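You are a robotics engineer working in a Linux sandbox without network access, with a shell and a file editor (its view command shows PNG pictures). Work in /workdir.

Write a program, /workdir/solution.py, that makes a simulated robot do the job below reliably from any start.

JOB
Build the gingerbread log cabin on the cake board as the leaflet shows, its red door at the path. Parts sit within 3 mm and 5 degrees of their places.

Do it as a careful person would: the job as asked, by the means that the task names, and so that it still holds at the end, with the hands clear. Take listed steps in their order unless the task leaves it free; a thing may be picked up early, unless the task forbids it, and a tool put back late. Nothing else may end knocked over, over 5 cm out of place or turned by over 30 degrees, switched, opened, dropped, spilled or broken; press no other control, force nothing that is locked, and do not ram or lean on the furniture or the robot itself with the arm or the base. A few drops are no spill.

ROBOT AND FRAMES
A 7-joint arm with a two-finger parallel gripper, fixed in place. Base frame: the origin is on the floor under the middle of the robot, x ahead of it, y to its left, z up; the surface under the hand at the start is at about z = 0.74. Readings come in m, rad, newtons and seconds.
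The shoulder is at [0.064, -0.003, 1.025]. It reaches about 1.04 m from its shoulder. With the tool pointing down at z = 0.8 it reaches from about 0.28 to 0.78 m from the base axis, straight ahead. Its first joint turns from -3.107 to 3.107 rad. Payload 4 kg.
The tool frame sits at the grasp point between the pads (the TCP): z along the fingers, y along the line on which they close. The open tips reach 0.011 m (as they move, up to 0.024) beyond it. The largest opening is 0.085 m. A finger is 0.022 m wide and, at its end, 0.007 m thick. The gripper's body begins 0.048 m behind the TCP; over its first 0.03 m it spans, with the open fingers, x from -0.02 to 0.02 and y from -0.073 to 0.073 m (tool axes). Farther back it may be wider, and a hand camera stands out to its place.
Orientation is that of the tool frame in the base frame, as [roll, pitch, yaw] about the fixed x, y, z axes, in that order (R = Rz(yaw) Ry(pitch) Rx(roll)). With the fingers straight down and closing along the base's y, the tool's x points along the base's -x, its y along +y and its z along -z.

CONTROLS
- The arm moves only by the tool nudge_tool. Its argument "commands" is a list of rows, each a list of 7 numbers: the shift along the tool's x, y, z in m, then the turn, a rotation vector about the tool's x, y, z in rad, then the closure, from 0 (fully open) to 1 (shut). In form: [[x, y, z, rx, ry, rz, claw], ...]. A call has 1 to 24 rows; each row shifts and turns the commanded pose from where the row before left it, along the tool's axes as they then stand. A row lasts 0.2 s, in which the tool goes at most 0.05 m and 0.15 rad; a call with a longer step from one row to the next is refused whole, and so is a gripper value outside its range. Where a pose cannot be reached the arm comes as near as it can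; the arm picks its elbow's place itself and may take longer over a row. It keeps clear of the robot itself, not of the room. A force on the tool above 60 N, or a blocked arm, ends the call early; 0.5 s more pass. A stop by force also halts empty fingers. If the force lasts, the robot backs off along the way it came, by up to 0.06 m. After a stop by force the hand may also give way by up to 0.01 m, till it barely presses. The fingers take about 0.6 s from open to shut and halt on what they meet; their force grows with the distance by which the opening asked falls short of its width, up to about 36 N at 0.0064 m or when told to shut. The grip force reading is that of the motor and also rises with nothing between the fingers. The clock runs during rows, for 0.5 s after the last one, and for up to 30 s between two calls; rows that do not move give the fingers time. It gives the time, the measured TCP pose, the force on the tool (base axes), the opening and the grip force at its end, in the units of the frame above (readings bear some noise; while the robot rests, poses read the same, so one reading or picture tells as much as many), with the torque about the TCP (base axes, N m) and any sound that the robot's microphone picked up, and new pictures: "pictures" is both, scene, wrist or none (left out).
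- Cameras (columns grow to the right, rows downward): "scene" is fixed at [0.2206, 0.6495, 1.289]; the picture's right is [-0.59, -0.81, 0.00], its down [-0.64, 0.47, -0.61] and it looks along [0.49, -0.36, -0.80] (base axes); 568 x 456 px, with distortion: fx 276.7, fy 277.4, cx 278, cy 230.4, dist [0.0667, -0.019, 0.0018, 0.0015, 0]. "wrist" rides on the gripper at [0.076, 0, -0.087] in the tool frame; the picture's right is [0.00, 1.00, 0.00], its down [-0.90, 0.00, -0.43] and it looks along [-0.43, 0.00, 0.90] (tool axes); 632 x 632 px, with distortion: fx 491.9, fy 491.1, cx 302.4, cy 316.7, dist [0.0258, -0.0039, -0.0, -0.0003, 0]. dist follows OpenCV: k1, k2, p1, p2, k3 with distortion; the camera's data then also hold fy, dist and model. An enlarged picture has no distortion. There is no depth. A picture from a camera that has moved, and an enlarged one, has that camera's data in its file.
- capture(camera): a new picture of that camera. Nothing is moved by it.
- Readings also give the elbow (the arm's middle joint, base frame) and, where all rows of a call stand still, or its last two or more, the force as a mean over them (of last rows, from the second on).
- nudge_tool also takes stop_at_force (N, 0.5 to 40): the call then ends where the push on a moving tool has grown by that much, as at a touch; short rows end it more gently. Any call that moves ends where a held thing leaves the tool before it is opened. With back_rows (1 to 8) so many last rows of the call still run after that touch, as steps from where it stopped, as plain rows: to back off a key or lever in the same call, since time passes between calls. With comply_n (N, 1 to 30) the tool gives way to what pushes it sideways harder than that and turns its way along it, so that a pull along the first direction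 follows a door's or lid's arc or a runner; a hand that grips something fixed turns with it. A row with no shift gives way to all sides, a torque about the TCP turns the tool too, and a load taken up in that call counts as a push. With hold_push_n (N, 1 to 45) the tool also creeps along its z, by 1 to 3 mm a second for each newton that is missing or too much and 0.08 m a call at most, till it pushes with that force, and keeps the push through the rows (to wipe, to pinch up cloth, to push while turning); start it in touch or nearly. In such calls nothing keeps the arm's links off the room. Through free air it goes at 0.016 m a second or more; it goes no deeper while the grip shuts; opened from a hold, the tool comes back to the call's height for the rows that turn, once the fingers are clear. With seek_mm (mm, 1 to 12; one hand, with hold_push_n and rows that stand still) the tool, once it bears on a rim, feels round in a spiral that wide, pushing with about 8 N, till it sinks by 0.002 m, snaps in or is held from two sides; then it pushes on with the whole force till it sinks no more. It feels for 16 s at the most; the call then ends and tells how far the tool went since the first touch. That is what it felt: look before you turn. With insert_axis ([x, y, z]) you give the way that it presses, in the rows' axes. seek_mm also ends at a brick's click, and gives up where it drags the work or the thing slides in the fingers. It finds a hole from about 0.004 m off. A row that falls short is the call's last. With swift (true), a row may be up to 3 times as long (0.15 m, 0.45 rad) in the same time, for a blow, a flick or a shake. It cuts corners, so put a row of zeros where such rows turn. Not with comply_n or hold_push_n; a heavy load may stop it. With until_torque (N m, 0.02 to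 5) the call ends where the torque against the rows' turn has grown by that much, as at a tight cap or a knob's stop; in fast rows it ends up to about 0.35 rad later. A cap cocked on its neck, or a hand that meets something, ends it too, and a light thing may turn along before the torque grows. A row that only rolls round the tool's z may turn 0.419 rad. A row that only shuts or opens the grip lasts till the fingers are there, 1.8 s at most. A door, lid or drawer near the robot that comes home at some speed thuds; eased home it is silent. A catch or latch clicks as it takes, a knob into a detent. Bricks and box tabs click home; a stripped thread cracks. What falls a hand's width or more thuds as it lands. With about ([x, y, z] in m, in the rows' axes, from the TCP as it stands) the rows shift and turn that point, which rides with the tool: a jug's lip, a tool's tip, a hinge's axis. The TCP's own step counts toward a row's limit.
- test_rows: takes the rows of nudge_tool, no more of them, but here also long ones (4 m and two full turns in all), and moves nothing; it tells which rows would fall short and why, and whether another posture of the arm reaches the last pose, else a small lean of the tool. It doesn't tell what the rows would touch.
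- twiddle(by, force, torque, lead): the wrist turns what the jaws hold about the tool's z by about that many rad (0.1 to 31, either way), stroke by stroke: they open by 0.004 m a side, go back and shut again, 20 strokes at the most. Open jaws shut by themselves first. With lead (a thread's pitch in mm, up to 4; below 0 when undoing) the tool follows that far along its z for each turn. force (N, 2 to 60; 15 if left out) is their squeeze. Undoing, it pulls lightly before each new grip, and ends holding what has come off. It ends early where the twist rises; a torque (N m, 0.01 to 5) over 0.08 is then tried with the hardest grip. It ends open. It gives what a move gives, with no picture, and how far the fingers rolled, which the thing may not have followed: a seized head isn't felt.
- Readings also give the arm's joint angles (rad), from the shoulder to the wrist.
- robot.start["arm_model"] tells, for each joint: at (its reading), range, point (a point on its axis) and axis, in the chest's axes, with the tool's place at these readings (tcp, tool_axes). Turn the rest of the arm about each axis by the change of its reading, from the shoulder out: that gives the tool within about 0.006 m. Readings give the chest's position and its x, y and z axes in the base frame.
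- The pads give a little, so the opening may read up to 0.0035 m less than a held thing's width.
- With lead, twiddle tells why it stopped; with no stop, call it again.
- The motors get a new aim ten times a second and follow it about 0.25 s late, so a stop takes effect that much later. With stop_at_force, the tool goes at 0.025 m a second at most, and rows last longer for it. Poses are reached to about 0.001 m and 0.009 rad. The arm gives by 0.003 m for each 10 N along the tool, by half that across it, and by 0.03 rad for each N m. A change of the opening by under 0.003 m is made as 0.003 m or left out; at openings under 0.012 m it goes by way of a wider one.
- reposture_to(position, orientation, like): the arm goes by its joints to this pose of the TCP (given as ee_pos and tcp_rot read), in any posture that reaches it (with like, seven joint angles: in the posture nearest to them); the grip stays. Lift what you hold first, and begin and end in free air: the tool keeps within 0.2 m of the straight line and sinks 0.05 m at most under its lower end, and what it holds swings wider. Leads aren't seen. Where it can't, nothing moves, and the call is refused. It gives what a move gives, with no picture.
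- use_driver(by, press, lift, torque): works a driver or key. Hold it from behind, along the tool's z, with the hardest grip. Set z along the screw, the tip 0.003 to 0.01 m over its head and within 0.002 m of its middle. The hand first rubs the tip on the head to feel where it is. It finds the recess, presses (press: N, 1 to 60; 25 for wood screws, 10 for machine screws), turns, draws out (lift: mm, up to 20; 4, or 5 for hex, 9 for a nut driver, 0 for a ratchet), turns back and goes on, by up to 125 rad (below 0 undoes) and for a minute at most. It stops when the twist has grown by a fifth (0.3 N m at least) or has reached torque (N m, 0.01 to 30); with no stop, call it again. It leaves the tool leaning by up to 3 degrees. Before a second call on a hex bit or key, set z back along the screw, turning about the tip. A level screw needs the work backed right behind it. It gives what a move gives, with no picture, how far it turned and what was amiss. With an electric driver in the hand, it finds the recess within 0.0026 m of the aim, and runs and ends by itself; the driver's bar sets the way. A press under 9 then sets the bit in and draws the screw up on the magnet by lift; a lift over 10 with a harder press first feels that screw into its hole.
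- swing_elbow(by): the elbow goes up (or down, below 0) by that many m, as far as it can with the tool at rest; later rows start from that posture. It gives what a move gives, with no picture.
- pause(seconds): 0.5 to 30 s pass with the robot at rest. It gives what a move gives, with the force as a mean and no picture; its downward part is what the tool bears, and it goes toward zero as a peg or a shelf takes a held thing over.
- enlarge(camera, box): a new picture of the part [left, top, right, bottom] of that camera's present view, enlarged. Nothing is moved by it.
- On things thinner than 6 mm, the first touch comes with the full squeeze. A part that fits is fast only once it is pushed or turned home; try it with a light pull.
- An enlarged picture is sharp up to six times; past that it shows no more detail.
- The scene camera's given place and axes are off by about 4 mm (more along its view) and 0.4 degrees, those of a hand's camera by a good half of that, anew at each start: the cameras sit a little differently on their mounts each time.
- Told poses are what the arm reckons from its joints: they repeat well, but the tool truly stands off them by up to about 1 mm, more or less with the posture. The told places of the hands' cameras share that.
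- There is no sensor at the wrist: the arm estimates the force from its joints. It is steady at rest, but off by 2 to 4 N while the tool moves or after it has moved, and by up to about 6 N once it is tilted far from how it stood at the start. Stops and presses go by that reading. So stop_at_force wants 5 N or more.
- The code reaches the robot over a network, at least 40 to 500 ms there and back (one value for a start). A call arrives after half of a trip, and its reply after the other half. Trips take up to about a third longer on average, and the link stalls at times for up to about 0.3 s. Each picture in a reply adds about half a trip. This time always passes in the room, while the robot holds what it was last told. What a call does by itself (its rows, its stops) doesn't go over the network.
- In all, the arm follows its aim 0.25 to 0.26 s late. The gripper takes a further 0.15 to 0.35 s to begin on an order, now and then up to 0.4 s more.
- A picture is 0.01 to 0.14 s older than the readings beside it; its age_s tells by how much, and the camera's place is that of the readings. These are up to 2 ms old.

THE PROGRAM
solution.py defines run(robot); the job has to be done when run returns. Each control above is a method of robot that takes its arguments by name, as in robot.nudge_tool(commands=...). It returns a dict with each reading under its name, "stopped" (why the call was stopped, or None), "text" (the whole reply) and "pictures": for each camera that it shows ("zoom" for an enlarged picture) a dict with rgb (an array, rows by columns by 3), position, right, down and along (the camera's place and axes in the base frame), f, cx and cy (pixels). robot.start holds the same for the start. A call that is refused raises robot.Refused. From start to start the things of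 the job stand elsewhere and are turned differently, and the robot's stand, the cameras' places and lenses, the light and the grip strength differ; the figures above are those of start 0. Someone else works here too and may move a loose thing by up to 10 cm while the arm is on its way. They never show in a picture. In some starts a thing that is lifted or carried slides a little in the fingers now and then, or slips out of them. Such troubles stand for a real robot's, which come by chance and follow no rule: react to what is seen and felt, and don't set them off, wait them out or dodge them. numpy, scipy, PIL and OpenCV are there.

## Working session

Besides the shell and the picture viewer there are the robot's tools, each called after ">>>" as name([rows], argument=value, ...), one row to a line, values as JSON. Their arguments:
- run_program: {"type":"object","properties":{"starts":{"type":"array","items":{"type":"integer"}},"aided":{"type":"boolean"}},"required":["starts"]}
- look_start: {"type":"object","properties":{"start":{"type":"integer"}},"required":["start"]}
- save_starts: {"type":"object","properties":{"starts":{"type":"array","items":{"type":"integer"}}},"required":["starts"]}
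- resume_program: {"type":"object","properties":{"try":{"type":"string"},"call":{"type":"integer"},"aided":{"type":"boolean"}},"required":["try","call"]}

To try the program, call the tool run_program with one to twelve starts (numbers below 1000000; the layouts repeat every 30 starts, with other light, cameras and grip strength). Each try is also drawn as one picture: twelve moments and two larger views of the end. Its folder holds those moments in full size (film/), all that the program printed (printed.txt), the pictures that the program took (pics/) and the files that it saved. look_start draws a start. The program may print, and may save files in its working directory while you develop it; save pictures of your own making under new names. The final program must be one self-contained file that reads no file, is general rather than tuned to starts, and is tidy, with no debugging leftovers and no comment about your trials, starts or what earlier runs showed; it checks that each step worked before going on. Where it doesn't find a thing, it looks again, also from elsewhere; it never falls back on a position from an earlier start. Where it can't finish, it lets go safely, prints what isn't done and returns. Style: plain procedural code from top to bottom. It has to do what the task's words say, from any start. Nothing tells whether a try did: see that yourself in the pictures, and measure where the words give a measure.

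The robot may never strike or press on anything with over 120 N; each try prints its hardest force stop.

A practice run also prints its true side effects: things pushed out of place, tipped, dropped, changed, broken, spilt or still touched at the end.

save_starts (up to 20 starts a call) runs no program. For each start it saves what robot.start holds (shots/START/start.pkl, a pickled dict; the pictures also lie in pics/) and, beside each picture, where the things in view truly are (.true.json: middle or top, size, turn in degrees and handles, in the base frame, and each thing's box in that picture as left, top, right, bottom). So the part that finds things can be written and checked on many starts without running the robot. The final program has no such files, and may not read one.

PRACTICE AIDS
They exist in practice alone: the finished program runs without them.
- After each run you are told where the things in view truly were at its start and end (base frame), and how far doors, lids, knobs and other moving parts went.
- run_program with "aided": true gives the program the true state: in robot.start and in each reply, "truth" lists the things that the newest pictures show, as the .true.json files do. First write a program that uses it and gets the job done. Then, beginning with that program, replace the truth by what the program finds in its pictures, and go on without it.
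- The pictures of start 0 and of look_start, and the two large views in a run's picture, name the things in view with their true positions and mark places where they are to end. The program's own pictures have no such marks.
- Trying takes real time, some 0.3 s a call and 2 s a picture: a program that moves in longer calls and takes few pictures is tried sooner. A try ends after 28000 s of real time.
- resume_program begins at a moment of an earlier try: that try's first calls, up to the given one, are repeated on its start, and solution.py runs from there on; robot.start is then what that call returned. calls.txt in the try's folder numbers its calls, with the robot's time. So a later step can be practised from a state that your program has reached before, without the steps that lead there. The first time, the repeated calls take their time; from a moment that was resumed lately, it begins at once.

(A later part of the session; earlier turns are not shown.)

```bash
cd /workdir; wc -l dev/src/*.py; cat dev/src/a_head.py dev/src/b_shapes.py dev/src/c_arm.py
```

```text
   73 dev/src/a_head.py
   71 dev/src/b_shapes.py
  108 dev/src/c_arm.py
  160 dev/src/d_see.py
  173 dev/src/e_survey.py
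  118 dev/src/f_route.py
  235 dev/src/g_look.py
  328 dev/src/h_handle.py
   31 dev/src/i_run.py
 1297 total
"""Builds the gingerbread log cabin on the cake board, by the wrist camera and by touch.

Poses are 4 x 4 matrices in the base frame. A shape is a list of convex solids, each an array of corners.
"""
import functools
import itertools
import types

import cv2
import numpy as np
from numpy.linalg import inv, norm
from scipy.spatial import ConvexHull
from scipy.spatial.transform import Rotation

MM = 0.001
DEG = np.pi / 180
UP = np.array([0.0, 0.0, 1.0])


# ---------------------------------------------------------------- geometry

def frame(xyz=(0, 0, 0), turn=(0, 0, 0)):
    """The pose with this position and rotation vector."""
    pose = np.eye(4)
    pose[:3, :3] = cv2.Rodrigues(np.array(turn, float))[0]
    pose[:3, 3] = xyz
    return pose


def level(x, y, z, yaw):
    return frame((x, y, z), (0, 0, yaw))


def turn_of(pose):
    return Rotation.from_matrix(pose[:3, :3]).as_rotvec()


def yaw_of(pose):
    return np.arctan2(pose[1, 0], pose[0, 0])


def wrapped(angle):
    return (angle + np.pi) % (2 * np.pi) - np.pi


def heading(angle):
    return np.array([np.cos(angle), np.sin(angle), 0.0])


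def moved(pose, points):
    return np.asarray(points) @ pose[:3, :3].T + pose[:3, 3]


def placed(pose, shape):
    return [moved(pose, solid) for solid in shape]


def box(xs, ys, zs):
    """Corners of a box whose limits are given in mm."""
    return MM * np.array(list(itertools.product(xs, ys, zs)), float)


def prism(xs, section):
    """Corners of a (y, z) section drawn out along x, all given in mm."""
    return MM * np.array([(x, y, z) for x in xs for y, z in section], float)


def rod(x, y, radius, zs):
    """Corners of an upright round rod given in mm."""
    return MM * np.array([(x + radius * np.cos(a), y + radius * np.sin(a), z)
                          for a in np.arange(8) * np.pi / 4 for z in zs])


# ---------------------------------------------------------------- the things and the hand

def timber(x0, x1, z0, z1, cut0=0.0, cut1=0.0):
    """A length of log with bevelled edges, its corners cut at either end; all in mm."""
    bevel, corners = 0.5, []
    for x, cut, inward in ((x0, cut0, 1), (x1, cut1, -1)):
        for (z, up), side in itertools.product(((z0, 1), (z1, -1)), (-1, 1)):
            for y, dz in ((6.5 - bevel, 0), (6.5, bevel)):
                corners += [(x + inward * cut, side * y, z + up * dz), (x + inward * dz, side * y, z + up * max(cut, dz))]
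    return MM * np.unique(corners, axis=0)


def notched_log(half, low=-14):
    """A log along x, notched above and below near both ends."""
    inner, outer = half - 29.3, half - 14.7
    return [timber(-inner, inner, low, 14, 1.5, 1.5), timber(outer, half, low, 14, 1.5, 2),
            timber(-half, -outer, low, 14, 2, 1.5), timber(1 - half, half - 1, max(low, -7), 7)]


def roof_shape():
    """Two slabs, two gables and the chimney, from the middle of the underside, with x along the ridge."""
    slabs = [prism((-72, 72), [(0, 60), (62.6 * s, 20.3), (60 * s, 16), (0, 54)]) for s in (-1, 1)]
    gables = [prism((x - 6.5, x + 6.5), [(-58, 1), (58, 1), (58, 17), (0, 54), (-58, 17)]) for x in (-50, 50)]
    return slabs + gables + [box((-11, 11), (-11, 11), (53, 84))]


LONG_LOG, SHORT_LOG = notched_log(72), notched_log(58)
BROWN = {"plain": LONG_LOG, "door": LONG_LOG, "window": LONG_LOG, "long": LONG_LOG, "short": SHORT_LOG,
         "roof": roof_shape()}
CHIMNEY_CAP = box((-12, 12), (-12, 12), (84, 89))
EAVES_ICING = [box((x - 6.5, x + 6.5), (58 * s, 67 * s), (19, 23)) for x in np.linspace(-58, 58, 6) for s in (-1, 1)]
BULK = {kind: [box((-72, 72), (-6.5, 6.5), (-14, 14))] for kind in ("plain", "door", "window", "long")}
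BULK["short"] = [box((-58, 58), (-6.5, 6.5), (-14, 14))]
BULK["roof"] = [prism((-72, 72), [(-63, 16), (-63, 21), (0, 61), (63, 21), (63, 16)]),
                box((-57, 57), (-58, 58), (0, 17)), box((-12, 12), (-12, 12), (53, 89))]

# The board's frame is on its icing, with the path toward -y.
BOARD_THICKNESS = 0.012
BOARD = box((-110, 110), (-85, 85), (-12, 0))
SILLS = [solid for x in (-0.05, 0.05) for solid in placed(level(x, 0, 0, np.pi / 2), notched_log(58, 0))]
SWEETS = box((-5, 5), (-79, -47), (0, 3))
TREE = np.vstack([rod(89, -64, 13, (0, 12)), rod(89, -64, 2, (36,))])
PLAN = [("plain", level(0, 0.036, 0.014, 0)), ("door", level(0, -0.036, 0.014, 0)),
        ("short", level(-0.05, 0, 0.028, np.pi / 2)), ("short", level(0.05, 0, 0.028, np.pi / 2)),
        ("window", level(0, 0.036, 0.042, 0)), ("window", level(0, -0.036, 0.042, 0)),
        ("roof", level(0, 0, 0.042, 0))]

# The leaflet's frame is at the middle of its lower front edge, with y toward its back.
LEAFLET = prism((-210, 210), [(0, 0), (115, 0), (80, 296), (60, 296)])


def fingertip(opening):
    """How far the fingertips reach beyond the TCP."""
    return np.sqrt(0.057 ** 2 - (opening / 2 - 0.0055) ** 2) - 0.033


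def fingers(opening):
    """The two fingers and their linkages in the tool frame."""
    y, z = opening / 2 / MM, fingertip(opening) / MM
    finger = [(y, z), (y + 7.5, z), (y + 15, z - 20), (y + 15, z - 40), (y, z - 40)]
    linkage = [(y, z - 39), (y + 32, z - 42), (73, -70), (73, -100), (y, -100)]
    return [prism(xs, [(side * a, b) for a, b in section])
            for xs, section in (((-11, 11), finger), ((-20, 20), linkage)) for side in (-1, 1)]


WRIST = [box((-20, 20), (-40, 40), (-48, -78)), rod(0, 0, 46, (-78, -170)),
         rod(0, 0, 50, (-170, -260)), rod(0, 0, 50, (-260, -350)),
         box((58, 102), (-17, 17), (-118, -76)), box((35, 88), (-48, 48), (-178, -132)),
         box((-57, -30), (-18, 18), (-137, -83))]


# ---------------------------------------------------------------- the arm

SHOULDER = np.array([0.06, 0.0, 1.025])
UPPER_ARM, FOREARM, WRIST_TO_TCP = 0.4208, 0.3144, 0.3095
FULL_STRETCH = 0.727
FULL_OPENING = 0.0853
DOWNWARD = np.diag([1.0, -1.0, -1.0, 1.0])


def posture(pose):
    """Joint angles of the elbow-up posture for a tool pose, and the distance from shoulder to wrist."""
    wrist = pose[:3, 3] - WRIST_TO_TCP * pose[:3, 2] - SHOULDER
    stretch = norm(wrist)
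    d = np.clip(stretch, 0.2, UPPER_ARM + FOREARM - 1e-4)
    base = np.arctan2(wrist[1], wrist[0])
    elbow = np.pi - np.arccos((UPPER_ARM ** 2 + FOREARM ** 2 - d ** 2) / (2 * UPPER_ARM * FOREARM))
    shoulder = np.arccos(wrist[2] / stretch) - np.arccos((UPPER_ARM ** 2 + d ** 2 - FOREARM ** 2) / (2 * UPPER_ARM * d))
    m = (inv(frame(turn=(0, 0, base)) @ frame(turn=(0, shoulder + elbow, 0))) @ pose)[:3, :3]
    hand = [-np.arctan2(m[1, 2], m[0, 2]), np.arccos(np.clip(m[2, 2], -1, 1)), np.arctan2(m[2, 1], m[2, 0])]
    return np.array([base, shoulder, 0, elbow, *hand]), stretch


def strain(pose):
    """How near a pose takes the arm to its limits: 0 when at ease, over 1 when out of reach."""
    joints, stretch = posture(pose)
    return max(0, (stretch - FULL_STRETCH + 0.04) / 0.04, (0.40 - stretch) / 0.1, (abs(joints[4]) - 1.4) / 0.6,
               (0.55 - joints[5]) / 0.3, (joints[5] - 1.75) / 0.23, (abs(joints[6]) - 2.1) / 0.7)


def drawn_in(pose, by=0.0):
    """The pose shifted toward the robot by so much, or by as much more as brings it within reach."""
    wrist = pose[:3, 3] - WRIST_TO_TCP * pose[:3, 2] - SHOULDER
    radius = norm(wrist[:2])
    limit = np.sqrt(max((FULL_STRETCH - 0.002) ** 2 - wrist[2] ** 2, 0.01))
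    return frame(-max(by, radius - limit) * np.array([*wrist[:2], 0]) / radius) @ pose


def glide(start, goal, step=0.03, swivel=True):
    """One pose per row from start to goal. The hand spins the way round that its last joint allows.

    With swivel its lean spins along with it, which keeps a held part level; without, the wrist takes the shorter way.
    """
    ends = []
    for pose in (start, goal):
        q = Rotation.from_matrix((pose @ DOWNWARD)[:3, :3]).as_quat()
        bearing = posture(pose)[0][0]
        spin = bearing + wrapped(2 * np.arctan2(q[2], q[3]) - bearing)
        unspin = level(0, 0, 0, -spin)
        lean = unspin @ pose @ DOWNWARD if swivel else pose @ DOWNWARD @ unspin
        ends.append(np.array([*pose[:3, 3], spin, *turn_of(lean)]))
    change = ends[1] - ends[0]
    count = int(np.ceil(max(norm(change[:3]) / step, (abs(change[3]) + norm(change[4:])) / 0.13, 1e-6)))
    return [(level(*p[:4]) @ frame(turn=p[4:]) if swivel else frame(p[:3], p[4:]) @ level(0, 0, 0, p[3])) @ DOWNWARD
            for p in np.linspace(*ends, count + 1)[1:]]


def tool_pose(reading):
    return frame(reading["ee_pos"], Rotation.from_euler("xyz", reading["tcp_rot"]).as_rotvec())


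def follow(job, poses, picture=False, **options):
    """Runs the tool through the poses, one per row. Returns why it stopped early, or None."""
    poses = list(poses) + [poses[-1]] * (2 if picture else 0)
    claw = float(np.clip(1 - job.opening / FULL_OPENING, 0, 1))
    for first in range(0, len(poses), 24):
        batch = poses[first:first + 24]
        steps = [inv(a) @ b for a, b in zip([job.aim] + batch, batch)]
        rows = [[float(v) for v in (*s[:3, 3], *turn_of(s), claw)] for s in steps]
        wanted = "wrist" if picture and first + 24 >= len(poses) else "none"
        job.reading = job.robot.nudge_tool(commands=rows, pictures=wanted, **options)
        job.tool = tool_pose(job.reading)
        miss = inv(batch[-1]) @ job.tool
        if job.reading["stopped"] or norm(miss[:3, 3]) > 0.008 or norm(turn_of(miss)) > 0.05:
            job.aim = job.tool
            return job.reading["stopped"] or "the arm fell short"
        # The commanded pose cannot be read back: it is tracked, and drawn gently toward the measured one.
        job.aim = batch[-1] @ frame(0.3 * miss[:3, 3], 0.3 * turn_of(miss))
    return None


def reposture(job, goal):
    """Goes to a pose in free air by the joints, ending elbow-up with the wrist unwound."""
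    job.reading = job.robot.reposture_to(position=goal[:3, 3].tolist(), like=posture(goal)[0].tolist(),
                                         orientation=Rotation.from_matrix(goal[:3, :3]).as_euler("xyz").tolist())
    job.aim = job.tool = tool_pose(job.reading)


def raise_elbow(job):
    """The arm picks its elbow's place itself; this brings it back up before the joints wind to their ends."""
    joints = job.reading["joint angles"]
    if abs(joints[2]) > 0.5 and joints[1] > 0.3:
        job.reading = job.robot.swing_elbow(by=0.2)
        job.tool = tool_pose(job.reading)


CAMERA = frame((0.076, 0, -0.087), (0, -25.4 * DEG, 0)) @ frame(turn=(0, 0, np.pi / 2))


def viewpoint(target, eye, spin):
    """The tool pose that has the camera at eye, the target clear above the fingers, and this heading."""
    ray = (target - eye) / norm(target - eye)
    axis = np.cross(-UP, ray)
    lean = frame(turn=axis * np.arccos(np.clip(-ray[2], -1, 1)) / max(norm(axis), 1e-9))
    pose = lean @ frame(turn=(0, 0, spin)) @ frame(turn=(0, -21 * DEG, 0)) @ DOWNWARD
    pose[:3, 3] = eye - pose[:3, :3] @ CAMERA[:3, 3]
    return pose
```

```bash
cd /workdir; cat dev/src/d_see.py dev/src/e_survey.py
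```

```text
# ---------------------------------------------------------------- reading pictures

BROWN_LEVEL, GREEN_LEVEL = 0.25, 0.07
EDGE_BLEED = 0.25
NEAREST = 0.015


def project(view, points, camera=None):
    p = moved(inv(view["camera"] if camera is None else camera), points)
    return p[..., :2] / np.maximum(p[..., 2:], NEAREST) * view["focal"] + view["centre"]


def sample(image, pixels, outside=0):
    """Values of an image at a 2-D array of pixel positions."""
    method = cv2.INTER_NEAREST if image.dtype == np.uint8 else cv2.INTER_LINEAR
    return cv2.remap(image, pixels.astype(np.float32), None, method, borderValue=outside)


def silhouette(view, solids, grow=0):
    """The pixels that the solids cover, as far as they lie before the camera."""
    mask = np.zeros(view["red"].shape, np.uint8)
    for solid in solids:
        depth = (solid - view["camera"][:3, 3]) @ view["camera"][:3, 2] - NEAREST
        cuts = [(solid[a] * depth[b] - solid[b] * depth[a]) / (depth[b] - depth[a])
                for a, b in itertools.product(np.flatnonzero(depth <= 0), np.flatnonzero(depth > 0))]
        if depth.max() > 0:
            corners = np.round(8 * project(view, [*solid[depth > 0], *cuts])).astype(np.int32)
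            cv2.fillConvexPoly(mask, cv2.convexHull(corners), 1, shift=3)
    return cv2.dilate(mask, np.ones((2 * grow + 1,) * 2, np.uint8))


def told_mount(reading):
    """The wrist camera's pose in the tool frame, as a reading tells it."""
    picture = reading["pictures"]["wrist"]
    axes = Rotation.from_matrix(np.column_stack([picture["right"], picture["down"], picture["along"]]))
    return inv(tool_pose(reading)) @ frame(picture["position"], axes.as_rotvec())


def read_view(job):
    """The newest wrist picture without its distortion, with its colour measures and its camera."""
    picture = job.reading["pictures"]["wrist"]
    focal = np.array([picture["f"], picture.get("fy", picture["f"])])
    lens = np.array([[focal[0], 0, picture["cx"]], [0, focal[1], picture["cy"]], [0, 0, 1]])
    rgb = cv2.undistort(np.ascontiguousarray(picture["rgb"]), lens, np.array(picture.get("dist", [0] * 5), float))
    rgb = rgb.astype(np.float32)
    r, g, b = np.log(cv2.GaussianBlur(rgb, (0, 0), 0.8) + 3).transpose(2, 0, 1)
    view = {"rgb": rgb, "red": r - g, "green": g - (r + b) / 2, "focal": focal, "centre": lens[:2, 2], "tool": job.tool}
    place_view(job, view)
    hidden = silhouette(view, placed(job.tool, fingers(job.reading["grip_width"])), 7 if job.calibrated else 22)
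    hidden[:8] = hidden[-8:] = hidden[:, :8] = hidden[:, -8:] = 1
    view["hidden"] = hidden
    return view


def place_view(job, view):
    """Sets a view's camera as it is now known, and tells the gingerbread and its windows from the brown floor."""
    view["camera"] = view["tool"] @ job.mount
    beyond = 1 - silhouette(view, [job.table]) if job.calibrated else np.zeros(view["red"].shape, np.uint8)
    view["floor"] = beyond & (view["red"] > BROWN_LEVEL / 2)
    view["baked"] = (1 - beyond) & ((view["red"] > BROWN_LEVEL) | (view["red"] > 0) & (view["green"] > 0.25))


def outline(view, solids, blocked):
    """Points along the visible outline of some solids, with their pixels and outward directions."""
    points, normals = [], []
    for solid in solids:
        pixels = project(view, solid)
        ring = cv2.convexHull(pixels.astype(np.float32), returnPoints=False)[:, 0]
        sides = pixels[np.roll(ring, -1)] - pixels[ring]
        lengths = norm(sides, axis=1) + 1e-9
        ends = np.cumsum(lengths)
        run = np.arange(0, ends[-1], max(3, ends[-1] / 400))
        k = np.searchsorted(ends, run)
        share = ((ends[k] - run) / lengths[k])[:, None]
        points.append(share * solid[ring[k]] + (1 - share) * solid[np.roll(ring, -1)[k]])
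        normals.append(sides[k, ::-1] * (1, -1) / lengths[k, None])
    points, normals = np.vstack(points), np.vstack(normals)
    pixels = project(view, points)
    line = pixels[:, None] + normals[:, None] * np.array([-4, 0, 2, 4, 6])[:, None]
    covered = sample(blocked | view["floor"] | silhouette(view, solids), line[:, 2:], 1).any(1)
    covered |= sample(view["hidden"], line, 1).any(1)
    return points[~covered], pixels[~covered], normals[~covered]


def find_edges(view, pixels, normals, reach):
    """How far along each normal the gingerbread ends, within so many pixels, and whether it does."""
    steps = np.arange(-reach - 2, reach + 5)
    brown = sample(view["red"], pixels[:, None] + normals[:, None] * steps[:, None]) > BROWN_LEVEL
    window = np.lib.stride_tricks.sliding_window_view(brown, 6, 1)
    ends = window[..., :2].all(2) & ~window[..., 2:].any(2)
    at = steps[:ends.shape[1]] + 1.5
    offset, found = at[np.argmin(np.abs(at) + 1000 * ~ends, axis=1)], ends.any(1)
    fine = np.arange(-3, 3.1, 0.5)
    for _ in range(2):
        colour = sample(view["rgb"], pixels[:, None] + normals[:, None] * (offset[:, None] + fine)[..., None])
        colour -= colour[:, -2:].mean(1, keepdims=True)
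        inside = colour[:, :2].mean(1)
        share = np.einsum("ntc,nc->nt", colour, inside) / (np.sum(inside ** 2, 1)[:, None] + 1)
        offset = offset + np.clip(0.5 * np.clip(share, 0, 1)[:, 2:-2].sum(1) - 2.25, -1.5, 1.5)
    return offset + EDGE_BLEED, found


def match(view, solids, blocked, reach):
    """The outline's points, the edges found for them within reach (m), and the pixels to a metre there."""
    points, pixels, normals = outline(view, solids, blocked)
    if len(points) == 0:
        return points, pixels, normals, np.zeros(0), np.zeros(0, bool), 1.0
    scale = view["focal"][0] / np.median(norm(points - view["camera"][:3, 3], axis=1))
    offset, found = find_edges(view, pixels, normals, int(reach * scale) + 2)
    return points, pixels + normals * offset[:, None], normals, offset, found, scale


def agreement(views, solids, others, tolerance=0.0008):
    """How many points of the solids' outline lie on an edge in the views, and how many do not."""
    good = bad = 0
    for view in views:
        _, _, _, offset, found, scale = match(view, solids, silhouette(view, others), tolerance)
        hits = np.sum(found & (np.abs(offset) < 0.8 + tolerance * scale))
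        good, bad = good + hits, bad + len(found) - hits
    return good, bad


def fit(views, shape, pose, spread, others, reach, mount_spread=0.0):
    """Shifts and turns a shape until its outline lies on the gingerbread's edges in the views.

    spread is how far the pose may be off along and about its own axes, and reach how far the edges may be.
    Returns the pose and, where mount_spread leaves it free, the correction of the camera on its mount.
    """
    sigma = np.concatenate([spread, mount_spread * np.array([1, 1, 1, 2, 2, 2])])
    free = np.flatnonzero(sigma)
    blocked = [silhouette(view, others) for view in views]
    x = np.zeros(12)

    def state(x):
        d = x * sigma
        return pose @ frame(d[:3], d[3:6]), frame(d[6:9], d[9:])

    def misses(x, found):
        guess, mount = state(x)
        return np.concatenate([
            np.sum((project(view, moved(guess, points), view["camera"] @ mount) - edges) * normals, 1)
            for view, (points, edges, normals, _) in zip(views, found)])

    for within in np.geomspace(reach, min(reach, 0.0008), 3 + int(reach / 0.004)):
        guess, mount = state(x)
        found = []
        for view, mask in zip(views, blocked):
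            view = {**view, "camera": view["camera"] @ mount}
            points, edges, normals, _, ok, scale = match(view, placed(guess, shape), mask, within)
            found.append((moved(inv(guess), points[ok]), edges[ok], normals[ok], np.full(ok.sum(), scale)))
        softness = 0.4 + 0.3 * within * np.concatenate([f[3] for f in found])
        for _ in range(3):
            miss = misses(x, found)
            slope = np.stack([(misses(x + 1e-3 * np.eye(12)[k], found) - miss) / 1e-3 for k in free], 1)
            weight = 1 / (1 + (miss / softness) ** 2) / (1 + softness) ** 2
            x[free] -= np.linalg.solve(slope.T @ (slope * weight[:, None]) + np.eye(len(free)),
                                       slope.T @ (weight * miss) + x[free])
    return state(x)


# ---------------------------------------------------------------- charting the table

CELL = 0.003
CHART_ORIGIN = np.array([-0.2, -0.6])
CHART = CHART_ORIGIN + CELL * np.stack(np.meshgrid(np.arange(512), np.arange(540)), -1)
ON_TABLE = np.array([0.02, 0.02, 0, 0, 0, 0.2])
ANY_WAY = np.array([0.005, 0.005, 0.005, 0.3, 0.1, 0.1])


def cells(points):
    return (np.asarray(points)[..., :2] - CHART_ORIGIN) / CELL


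def footprint(solid, grow=0.0):
    """The cells of the chart that lie under a solid, or within so much of it."""
    mask = np.zeros(CHART.shape[:2], np.uint8)
    cv2.fillConvexPoly(mask, cv2.convexHull(np.round(cells(solid)).astype(np.int32)), 1)
    size = 2 * int(round(grow / CELL)) + 1
    return cv2.dilate(mask, cv2.getStructuringElement(cv2.MORPH_ELLIPSE, (size, size))) > 0


def layers(views, height, blockers=()):
    """For each view and cell at this height: whether it is seen, and whether it is green or brown."""
    points = np.dstack([CHART, np.full(CHART.shape[:2], height)])
    seen, green, brown = [], [], []
    for view in views:
        pixels = project(view, points)
        seen.append(sample(view["hidden"] | silhouette(view, blockers, 4), pixels, 1) == 0)
        green.append(seen[-1] & (sample(cv2.blur(view["green"], (3, 3)), pixels) > GREEN_LEVEL)
                     & (sample(view["red"], pixels) < 0.08))
        brown.append(seen[-1] & (sample(view["baked"], pixels) > 0))
    return np.array(seen), np.array(green), np.array(brown)


def brown_chart(job, views, height, blockers):
    """Gingerbread on the table at this height, each cell from the view most nearly above it; 0.5 is unseen."""
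    seen, _, brown = layers(views, height, blockers)
    distance = np.array([norm(CHART - view["camera"][:2, 3], axis=2) for view in views]) + 10 * ~seen
    chart = np.take_along_axis(brown, distance.argmin(0)[None], 0)[0].astype(np.float32)
    chart = cv2.morphologyEx(chart, cv2.MORPH_CLOSE, np.ones((3, 3)))
    chart[~seen.any(0)] = 0.5
    return chart * footprint(job.table) * ~footprint(moved(job.leaflet, LEAFLET))


def best_place(chart, patches, yaws):
    """Where a pattern of weighted rectangles (x0, x1, y0, y1 in mm, weight) scores best: score, x, y, yaw."""
    size = int(max(np.hypot(max(map(abs, p[:2])), max(map(abs, p[2:4]))) for p in patches) * MM / CELL) + 1
    grid = np.stack(np.meshgrid(*[np.arange(-size, size + 1) * CELL / MM] * 2), -1)
    best = (-np.inf, 0, 0, 0)
    for yaw in yaws:
        x, y = grid @ heading(yaw)[:2], grid @ heading(yaw + np.pi / 2)[:2]
        masks = [((x >= x0) & (x < x1) & (y >= y0) & (y < y1), weight) for x0, x1, y0, y1, weight in patches]
        kernel = sum(weight * mask / mask.sum() for mask, weight in masks).astype(np.float32)
        _, score, _, at = cv2.minMaxLoc(cv2.filter2D(chart.astype(np.float32), -1, kernel))
        best = max(best, (score, *CHART[at[1], at[0]], yaw))
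    return best


def find_table(job, views):
    """Corners just within the green table top, as far as the views show it, or None."""
    bare = layers(views, job.height)[1].any(0).astype(np.uint8)
    count, labels, stats, _ = cv2.connectedComponentsWithStats(cv2.morphologyEx(bare, cv2.MORPH_OPEN, np.ones((5, 5))))
    areas = stats[1:, cv2.CC_STAT_AREA] * CELL ** 2
    if count < 2 or areas.max() < 0.03:
        return None
    top = np.isin(labels, 1 + np.flatnonzero(areas > 0.15 * areas.max()))
    middle, size, angle = cv2.minAreaRect(CHART[top].astype(np.float32))
    corners = cv2.boxPoints((middle, (size[0] - 0.01, size[1] - 0.01), angle))
    return np.column_stack([corners, np.full(4, job.height)])


def table_frame(job):
    """A frame at the middle of the table top, x along it and y toward its back, and its half sizes."""
    sides = sorted([job.table[1] - job.table[0], job.table[2] - job.table[1]], key=norm)
    middle = job.table.mean(0)
    back = sides[0] * np.sign(sides[0] @ (middle - SHOULDER))
    return level(*middle, np.arctan2(back[1], back[0]) - np.pi / 2), norm(sides[1]) / 2, norm(sides[0]) / 2


def find_leaflet(job, covered):
    """The leaflet's pose: its foot covers a strip of the table, with bare table before and beside it."""
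    pattern = [(-206, 206, 3, 30, 0.5), (-206, 206, 30, 100, 0.5), (-210, 210, -12, 0, -0.5),
               (-228, -212, 0, 80, -0.25), (212, 228, 0, 80, -0.25)]
    score, x, y, yaw = best_place(covered, pattern, yaw_of(table_frame(job)[0]) + np.arange(-30, 31) * DEG)
    return level(x, y, job.height, yaw) if score > 0.65 else None


def find_board(job, views, covered):
    """The board's pose: its oblong on the table, turned so that the sweets and the tree are where they belong."""
    pattern = [(-108, 108, -83, 83, 1), (-125, -113, -85, 85, -0.15), (113, 125, -85, 85, -0.15),
               (-110, 110, -100, -88, -0.15), (-110, 110, 88, 100, -0.15)]
    chart = covered & ~footprint(moved(job.leaflet, LEAFLET), 0.006)
    score, x, y, yaw = best_place(chart, pattern, np.arange(0, 180, 3) * DEG)
    options = []
    for pose in (level(x, y, job.height + BOARD_THICKNESS, yaw + turn) for turn in (0, np.pi)):
        marks = 0
        for view in views:
            visible = 1 - view["hidden"]
            marks += np.sum(silhouette(view, [moved(pose, SWEETS)], 4) & visible & (view["red"] > 0.75))
            marks += np.sum(silhouette(view, [moved(pose, TREE)], 3) & visible & (view["red"] < -0.35))
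        options.append((marks, pose))
    (fewer, _), (more, pose) = sorted(options, key=lambda option: option[0])
    return pose if score > 0.7 and more > 3 * fewer + 50 else None


def solids_of(part):
    return placed(part["pose"], BROWN[part["kind"]] + [CHIMNEY_CAP] * (part["kind"] == "roof"))


def trim_of(part):
    """The white icing that breaks a part's brown outline."""
    return placed(part["pose"], [CHIMNEY_CAP, *EAVES_ICING] * (part["kind"] == "roof"))


def cabin_shape(job):
    """The gingerbread on the board, in the board's frame."""
    return SILLS + [solid for kind, slot in PLAN[:job.built] for solid in placed(slot, BROWN[kind])]


def scenery(job, but=None):
    """Everything that stands on the table, except for one loose part or the board."""
    solids = [moved(job.leaflet, LEAFLET), moved(job.board, TREE), moved(job.board, SWEETS)]
    if but is not job.board:
        solids += placed(job.board, cabin_shape(job))
    if job.held is not None and but is not job.held:
        solids += solids_of({"kind": job.held["kind"], "pose": job.tool @ job.held["grip"]})
    return solids + [solid for part in job.parts if part is not but for solid in solids_of(part)]


def fit_part(views, part, others, reach, spread):
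    """The part fitted to the views, with the number of outline points that agree and that do not."""
    stance = level(*part["pose"][:3, 3], yaw_of(part["pose"]))
    shape = placed(inv(stance) @ part["pose"], BROWN[part["kind"]])
    pose = fit(views, shape, stance, spread, others + trim_of(part), reach)[0]
    part = {**part, "pose": pose @ inv(stance) @ part["pose"]}
    return part, *agreement(views, placed(pose, shape), others + trim_of(part), 0.0015)


def best_fit(views, guesses, others, reach, spread):
    """The guess, of kind and pose, whose outline fits the views best; None if none fits."""
    fits = [fit_part(views, {"kind": kind, "pose": pose}, others, reach, spread) for kind, pose in guesses]
    part, good, bad = max(fits, key=lambda f: f[1] - f[2])
    return part if good > max(40, 1.2 * bad) else None


def find_parts(job, views):
    """Lists the loose parts on the table: first the roof, then the logs, upright or on their sides."""
    job.parts = []
    board = footprint(moved(job.board, box((-75, 75), (-62, 62), (0,))))
    chart = brown_chart(job, views, job.height + 0.03, scenery(job)) * ~board
    score, x, y, yaw = best_place(chart, [(-70, 70, -62, 62, 1)], np.arange(0, 180, 6) * DEG)
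    if score > 0.7:
        guesses = [("roof", level(x, y, job.height, yaw + turn)) for turn in (0, np.pi / 2)]
        roof = best_fit(views, guesses, scenery(job), 0.012, ON_TABLE)
        job.parts += [roof] if roof else []
    chart = brown_chart(job, views, job.height + 0.012, scenery(job)) * ~board
    pattern = [(-55, 55, -4, 4, 0.7), (-72, 72, -7, 7, 0.4), (-55, 55, -22, 22, -0.1)]
    for _ in range(12):
        score, x, y, yaw = best_place(chart, pattern, np.arange(0, 180, 5) * DEG)
        if score < 0.65:
            break
        run = np.arange(-0.09, 0.091, 0.002)
        along = sample(chart, cells(np.array([x, y, 0]) + run[:, None] * heading(yaw))[None])[0] > 0.4
        pieces = np.cumsum(~along)
        middle = np.array([x, y, 0]) + run[pieces == pieces[len(run) // 2]].mean() * heading(yaw)
        stances = [level(*middle[:2], job.height + 0.014, yaw),
                   level(*middle[:2], job.height + 0.0065, yaw) @ frame(turn=(np.pi / 2, 0, 0))]
        log = best_fit(views, itertools.product(("long", "short"), stances), scenery(job), 0.012, ON_TABLE)
        job.parts += [log] if log else []
        spent = np.vstack(solids_of(log)) if log else moved(stances[0], box((-55, 55), (-4, 4), (0,)))
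        chart = chart * ~footprint(spent, 0.006)
```

```bash
cd /workdir; cat dev/src/f_route.py dev/src/g_look.py
```

```text
# ---------------------------------------------------------------- finding a clear way

def cloud(solids):
    """Points spread over the edges and diagonals of the solids' faces."""
    points = []
    for solid in solids:
        edges = {tuple(sorted(pair)) for face in ConvexHull(solid).simplices for pair in itertools.combinations(face, 2)}
        points += [np.linspace(solid[a], solid[b], 2 + int(norm(solid[a] - solid[b]) / 0.011)) for a, b in edges]
    return 0.002 * np.unique(np.round(np.vstack(points) / 0.002), axis=0)


WRIST_CLOUD = cloud(WRIST)


@functools.lru_cache(maxsize=None)
def hand_cloud(opening):
    return np.vstack([cloud(fingers(opening)), WRIST_CLOUD])


def bounds(solids):
    """The bounding planes of each solid, and the box round it."""
    return [(np.unique(ConvexHull(solid).equations.round(6), axis=0), solid.min(0), solid.max(0)) for solid in solids]


def gingerbread(job, but=()):
    """Plain solids round the sills, the parts built on and the loose parts, except for some of these."""
    solids = placed(job.board, [box((x - 6.5, x + 6.5), (-58, 58), (0, 14)) for x in (-50, 50)])
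    solids += [solid for kind, slot in PLAN[:job.built] for solid in placed(job.board @ slot, BULK[kind])]
    return solids + [solid for part in job.parts if not any(part is other for other in but)
                     for solid in placed(part["pose"], BULK[part["kind"]])]


def obstacles(job, but=()):
    """The bounds of everything on the table, except for some loose parts."""
    solids = [moved(job.leaflet, LEAFLET)] if job.leaflet is not None else []
    if job.board is not None:
        solids += placed(job.board, [BOARD, TREE]) + gingerbread(job, but)
    return bounds(solids)


def clearance(points, poses, things):
    """The least distance of the points, carried through the poses, from the things; at most 0.03."""
    points = np.vstack([moved(pose, points) for pose in poses])
    least = 0.03
    for planes, low, high in things:
        near = points[points[:, 2] < high[2] + least]
        near = near[np.all((near > low - least) & (near < high + least), axis=1)]
        least = np.min(np.max(near @ planes[:, :3].T + planes[:, 3], axis=1), initial=least)
    return least


def overhang(job, points, poses):
    """How far the points get behind the table or well beyond its ends, where walls may stand."""
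    table, half_length, half_depth = table_frame(job)
    points = np.vstack([moved(inv(table) @ pose, points[::7]) for pose in poses])
    return max(0, np.abs(points[:, 0]).max() - half_length - 0.06, points[:, 1].max() - half_depth)


def raised(pose, by):
    return drawn_in(frame(by * UP) @ pose)


def route(job, goal):
    """Poses that lead to the goal clear of everything, as low and direct as may be; None if there are none."""
    points, things = hand_cloud(job.opening), obstacles(job) + bounds([np.vstack([job.table, job.table - 0.1 * UP])])
    if job.held is not None:
        points = np.vstack([points, cloud(placed(job.held["grip"], BULK[job.held["kind"]]))])
    ends = [job.aim, goal]
    margin = min(0.014, clearance(points, ends, things) - 0.002)
    beyond = overhang(job, points, ends) + 0.015
    most_strain = max(1, *map(strain, ends)) + 0.05
    table, _, half_depth = table_frame(job)
    # A carried part stays over the table and low, in case it slips; an empty hand passes above any part.
    room = [moved(inv(table), pose[:3, 3])[1] + half_depth - 0.05 if job.held is not None else 1 for pose in ends]
    heights = [0.0, 0.11, 0.14, 0.17, 0.21, 0.27, 0.35, 0.42] if job.held is not None else [0.13, 0.18, 0.25, 0.35, 0.42]
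    forward = [0.0, 0.04, 0.09, 0.15]
    ways = sorted(itertools.product(heights, forward, forward, (True, False)), key=lambda w: 3 * w[0] + w[1] + w[2] - 0.1 * w[3])
    for height, *shifts, swivel in ways:
        lifted = [raised(pose, max(0, job.height + height - pose[2, 3])) for pose in ends]
        inner = [drawn_in(frame(-np.clip(most, 0, shift) * table[:3, 1]) @ pose)
                 for pose, shift, most in zip(lifted, shifts, room)]
        stops = [job.aim, lifted[0], inner[0], inner[1], lifted[1], goal]
        legs = [glide(a, b, 0.025, swivel) for a, b in zip(stops, stops[1:]) if not np.allclose(a, b, atol=1e-4)] or [[goal]]
        poses = [pose for leg in legs for pose in [drawn_in(p) for p in leg[:-1]] + leg[-1:]]
        if (max(map(strain, poses)) <= most_strain and overhang(job, points, poses) <= beyond
                and clearance(points, poses, things) >= margin):
            return poses
    return None


def move(job, poses, picture=False, **options):
    """Follows the poses, which must go through; returns the view at their end if asked."""
    stopped = follow(job, poses, picture, **options)
    if stopped:
        raise RuntimeError(f"a move ended early: {stopped}")
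    return read_view(job) if picture else None


def travel(job, goal, picture=False):
    poses = route(job, goal)
    if poses is None:
        raise RuntimeError("there is no clear way for the hand")
    raise_elbow(job)
    return move(job, poses, picture)


def look(job, options):
    """The view from the first of these poses that the hand can safely get to, or None."""
    points, things = hand_cloud(job.opening), obstacles(job)
    for pose in options:
        if strain(pose) < 0.95 and clearance(points, [pose], things) > 0.015 and overhang(job, points, [pose]) < 0.01:
            poses = route(job, pose)
            if poses is not None:
                raise_elbow(job)
                return move(job, poses, True)
    return None


# ---------------------------------------------------------------- looking over the table

def overhead(target, height):
    """A pose that looks down on the target from the robot's side, as steeply as the arm can reach."""
    bearing = np.arctan2(target[1], target[0] - SHOULDER[0])
    poses = [viewpoint(target, target + height * UP - back * heading(bearing), bearing)
             for back in np.arange(0.08, 0.5, 0.01)]
    return next((pose for pose in poses if strain(pose) < 0.7), poses[-1])


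def sweep_table(job, height):
    """Views from above along the whole table, going only where the table has already been seen."""
    if job.table is None:
        move(job, [raised(job.aim, rise) for rise in np.linspace(0, max(0, job.height + 0.42 - job.aim[2, 3]), 10)])
        for bearing in (30, 55, 5):
            spot = 0.68 * heading(bearing * DEG) + job.height * UP
            reposture(job, overhead(spot, height))
            views = [move(job, [job.aim], True)]
            job.table = find_table(job, views)
            if job.table is not None:
                break
        else:
            raise RuntimeError("the table is not in sight")
    else:
        spot = table_frame(job)[0][:3, 3]
        views = [travel(job, overhead(spot, height), True)]
    visited = [spot]
    while len(views) < 8:
        table, half_length, half_depth = table_frame(job)
        wanted = box(np.linspace(-1, 1, 15) * (half_length / MM + 30), np.array([-1, 0, 0.7]) * half_depth / MM, (0,))
        seen = [sample(cv2.dilate(view["hidden"], np.ones((31, 31), np.uint8)),
                       project(view, moved(table, wanted))[None], 1)[0] == 0 for view in views]
        limit = max(half_length - 0.14, 0)
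        spots = moved(table, np.clip(wanted[~np.any(seen, 0)], (-limit, -0.13, 0), (limit, -0.03, 0)))
        gap, spot = max(((min(norm(spot - other) for other in visited), spot) for spot in spots),
                        key=lambda option: option[0], default=(0, None))
        if gap < 0.05:
            break
        visited.append(spot)
        reposture(job, overhead(spot, height))
        views.append(move(job, [job.aim], True))
        if not job.calibrated:
            job.table = find_table(job, views)
    return views


def look_round(job, middle):
    """Close views of a spot from several sides, with the hand turned differently for each."""
    bearing = np.arctan2(middle[1], middle[0] - SHOULDER[0])
    views = []
    for spin, side in ((-95, -95), (0, 0), (0, 180), (95, 95)):
        eye = middle + 0.23 * UP + 0.09 * heading(bearing + side * DEG)
        views.append(look(job, [viewpoint(middle, eye - back * heading(bearing), bearing + spin * DEG)
                                for back in np.arange(0, 0.21, 0.02)]))
    views = [view for view in views if view is not None]
    if len(views) < 2:
        raise RuntimeError("the hand cannot get to take a close look")
    return views


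def cabin_top(job):
    return moved(job.board, (0, 0, 0.007 * job.built + 0.01))


def study_cabin(job):
    """Fixes the board's place, and the camera's true seat on the hand, from close views of what stands on it."""
    views, others = look_round(job, cabin_top(job)), scenery(job, job.board)
    job.board, correction = fit(views, cabin_shape(job), job.board, [0.01, 0.01, 0.002, 0, 0, 0.05], others,
                                0.012, 0.0005 if job.calibrated else 0.003)
    job.mount = job.mount @ correction
    for view in views:
        place_view(job, view)
    good, bad = agreement(views, placed(job.board, cabin_shape(job)), others)
    if good < (0.3 if job.calibrated else 2) * bad + 100:
        raise RuntimeError("what stands on the board is not as planned")
    job.height, job.calibrated = job.board[2, 3] - BOARD_THICKNESS, True
    return views


def check_seated(job, views):
    """Counts the next part of the plan as built if the views show it down in its place; returns whether they do."""
    kind, slot = PLAN[job.built]
    place = job.board @ slot
    part, good, bad = fit_part(views, {"kind": kind, "pose": place}, scenery(job), 0.005,
                               [0.002, 0.002, 0.004, 0.01, 0.04, 0.02])
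    ends = np.array([(-0.05, 0, 0), (0.05, 0, 0)])
    off = moved(inv(place) @ part["pose"], ends) - ends
    seated = bool(good > 2 * bad + 40 and np.all(np.abs(off) < (0.003, 0.003, 0.0045)))
    job.built += seated
    return seated


def icing_patch(job, view, log):
    """Pixels in the middle of the log's face that is toward the camera, or None if the view does not show it."""
    eye = moved(inv(log["pose"]), view["camera"][:3, 3])
    if abs(eye[1]) < max(0.3 * norm(eye), 1.1 * norm(eye) ** 2):
        return None
    patch = box(np.linspace(-6, 6, 9), [7 * np.sign(eye[1])], np.linspace(-5, 4, 7))
    pixels = project(view, moved(log["pose"], patch))[None]
    return None if sample(view["hidden"] | silhouette(view, scenery(job, log), 1), pixels, 1).any() else pixels


def read_icing(job, view):
    """Tells the long logs in a view apart by their faces: a red door, a yellow window or nothing."""
    for log in job.parts:
        pixels = icing_patch(job, view, log) if log["kind"] == "long" else None
        if pixels is not None:
            red, green = sample(view["red"], pixels), sample(view["green"], pixels)
            if np.mean((red > 0.75) & (green < -0.12)) > 0.5:
                log["kind"] = "door"
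            elif np.mean((red > -0.03) & (red < 0.32) & (green > 0.1)) > 0.3:
                log["kind"] = "window"
            elif np.mean((red > 0.3) & (red < 0.75) & (np.abs(green) < 0.15)) > 0.9:
                log["kind"] = "plain"


def identify_logs(job, views):
    """Looks at the side of each long log whose face has not been seen yet."""
    for view in views:
        read_icing(job, view)
    for log in sorted(job.parts, key=lambda part: -part["pose"][1, 3]):
        middle = log["pose"][:3, 3]
        bearing = np.arctan2(middle[1], middle[0] - SHOULDER[0])
        for slant, distance in ((33, 0.27), (25, 0.24), (45, 0.32)):
            if log["kind"] != "long":
                break
            eyes = [moved(log["pose"], distance * np.array([0, side * np.sin(slant * DEG), 0]))
                    + distance * np.cos(slant * DEG) * UP for side in (-1, 1)]
            poses = [viewpoint(middle, eye, bearing + spin * DEG) for eye in eyes for spin in (0, -45, 45, -90, 90)]
            view = look(job, sorted(poses, key=lambda pose: strain(pose) + pose[2, 2]))
            if view is not None:
                refit_parts(job, view)
                read_icing(job, view)


def refit_parts(job, view):
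    """Corrects the places of the loose parts that a view shows well."""
    for part in job.parts:
        others = scenery(job, part)
        if len(outline(view, placed(part["pose"], BROWN[part["kind"]]), silhouette(view, others))[0]) > 100:
            fitted, good, bad = fit_part([view], part, others, 0.004, 0.1 * ON_TABLE)
            if good > 3 * bad:
                part.update(fitted)


def changes(job, view):
    """The area in m2 of the table where the view shows gingerbread that is not known, or lacks what is."""
    known = scenery(job)
    brown = (view["red"] > BROWN_LEVEL + 0.05).astype(np.uint8)
    table = cv2.erode(silhouette(view, [job.table]), np.ones((15, 15), np.uint8)) & (1 - view["hidden"])
    scale = view["focal"][0] / (view["camera"][2, 3] - job.height)
    size = int(0.004 * scale) + 1
    strange = brown & table & (1 - silhouette(view, known, size))
    parts = silhouette(view, [solid for part in job.parts for solid in solids_of(part)])
    lacking = (cv2.erode(parts, np.ones((2 * size + 1,) * 2, np.uint8)) & table & (view["red"] < -0.03)
               & (view["green"] > GREEN_LEVEL))
    return cv2.morphologyEx(strange | lacking, cv2.MORPH_OPEN, np.ones((size, size), np.uint8)).sum() / scale ** 2


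def missing(job):
    """The kinds of the parts still to be built on that are not among the loose parts."""
    kinds = [kind for kind, _ in PLAN[job.built:]]
    for part in job.parts:
        if part["kind"] in kinds:
            kinds.remove(part["kind"])
    return kinds


def likely_poses(job, views, kind, spots):
    """Poses near these spots, tilted any way, in which a part best covers the gingerbread not yet accounted for."""
    marks = []
    for view in views:
        mark = np.where(view["baked"], 1.0 - silhouette(view, scenery(job), 2), -1.0)
        marks.append(cv2.blur(np.float32(mark * (1 - (view["hidden"] | view["floor"]))), (5, 5)))
    chance = np.random.default_rng(len(views))
    points = cloud(BULK[kind])
    points = points[chance.permutation(len(points))[:60]] * (1, 0.8, 0.8)
    count, roll = 12000, 0.6 if kind == "roof" else 1.6
    places = chance.choice(spots, count) + chance.normal(0, 0.015, (count, 3))
    angles = chance.uniform(-1, 1, (count, 3))
    turns = Rotation.from_euler("xyz", angles ** (1, 3, 1) * (roll, roll, np.pi / 2))
    for spread in np.geomspace(1, 0.06, 14):
        shapes = places[:, None] + np.einsum("nij,pj->npi", turns.as_matrix(), points)
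        score = sum(sample(mark, project(view, shapes)).mean(1) for view, mark in zip(views, marks))
        best = np.argsort(np.maximum(job.height - shapes[..., 2].min(1), 0) / 0.01 - score)[:100]
        poses = [frame(places[k], turns[k].as_rotvec()) for k in best[:3]]
        parents = np.repeat(best, 25)
        places = places[parents] + chance.normal(0, 0.01 * spread, (len(parents), 3))
        turns = turns[parents] * Rotation.from_rotvec(chance.normal(0, spread, (len(parents), 3)) * (roll / 2, 0.15, 0.15))
    return poses


def find_stray(job, views, kind):
    """Looks for a part that has fallen onto the board or onto other things, and lists it if it is found."""
    heights = job.height + np.array([0.01, 0.03, 0.05, 0.07])
    spots = np.vstack([np.column_stack([CHART[strange], np.full(strange.sum(), height)]) for height in heights
                       for strange in [brown_chart(job, views, height, scenery(job)) > 0.9]] + [cabin_top(job)])
    middle = likely_poses(job, views, kind, spots)[0][:3, 3]
    close_views = look_round(job, middle)
    poses = likely_poses(job, close_views, kind, [middle])
    rolls = (0,) if kind == "roof" else (0, -25, 25, 90)
    guesses = [(kind, pose @ frame(turn=(roll * DEG, 0, 0))) for pose in poses[:2] for roll in rolls]
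    part = best_fit(close_views, guesses, scenery(job), 0.005, ANY_WAY)
    if part is not None:
        if part["pose"][2, 2] < 0 and kind != "roof":
            part["pose"] = part["pose"] @ frame(turn=(np.pi, 0, 0))
        job.parts.append(part)


def survey(job, height):
    """Finds the table, the leaflet, the board and the loose parts afresh."""
    job.opening = FULL_OPENING
    views = sweep_table(job, height)
    covered = footprint(job.table) & ~layers(views, job.height)[1].any(0)
    leaflet = find_leaflet(job, covered)
    if leaflet is None:
        raise RuntimeError("the leaflet is not in sight")
    job.leaflet = leaflet
    board = find_board(job, views, covered)
    if board is None:
        raise RuntimeError("the cake board is not in sight")
    job.board, job.parts = board, []
    job.board = fit(views, cabin_shape(job), job.board, ON_TABLE, scenery(job, job.board), 0.012)[0]
    close_views = study_cabin(job)
    for view in views:
        place_view(job, view)
    find_parts(job, views)
    identify_logs(job, close_views)
    job.parts = [part for part in job.parts if part["kind"] != "long"]
    if PLAN[job.built][0] in missing(job):
        check_seated(job, close_views)
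    for kind in missing(job):
        find_stray(job, views + close_views, kind)
```

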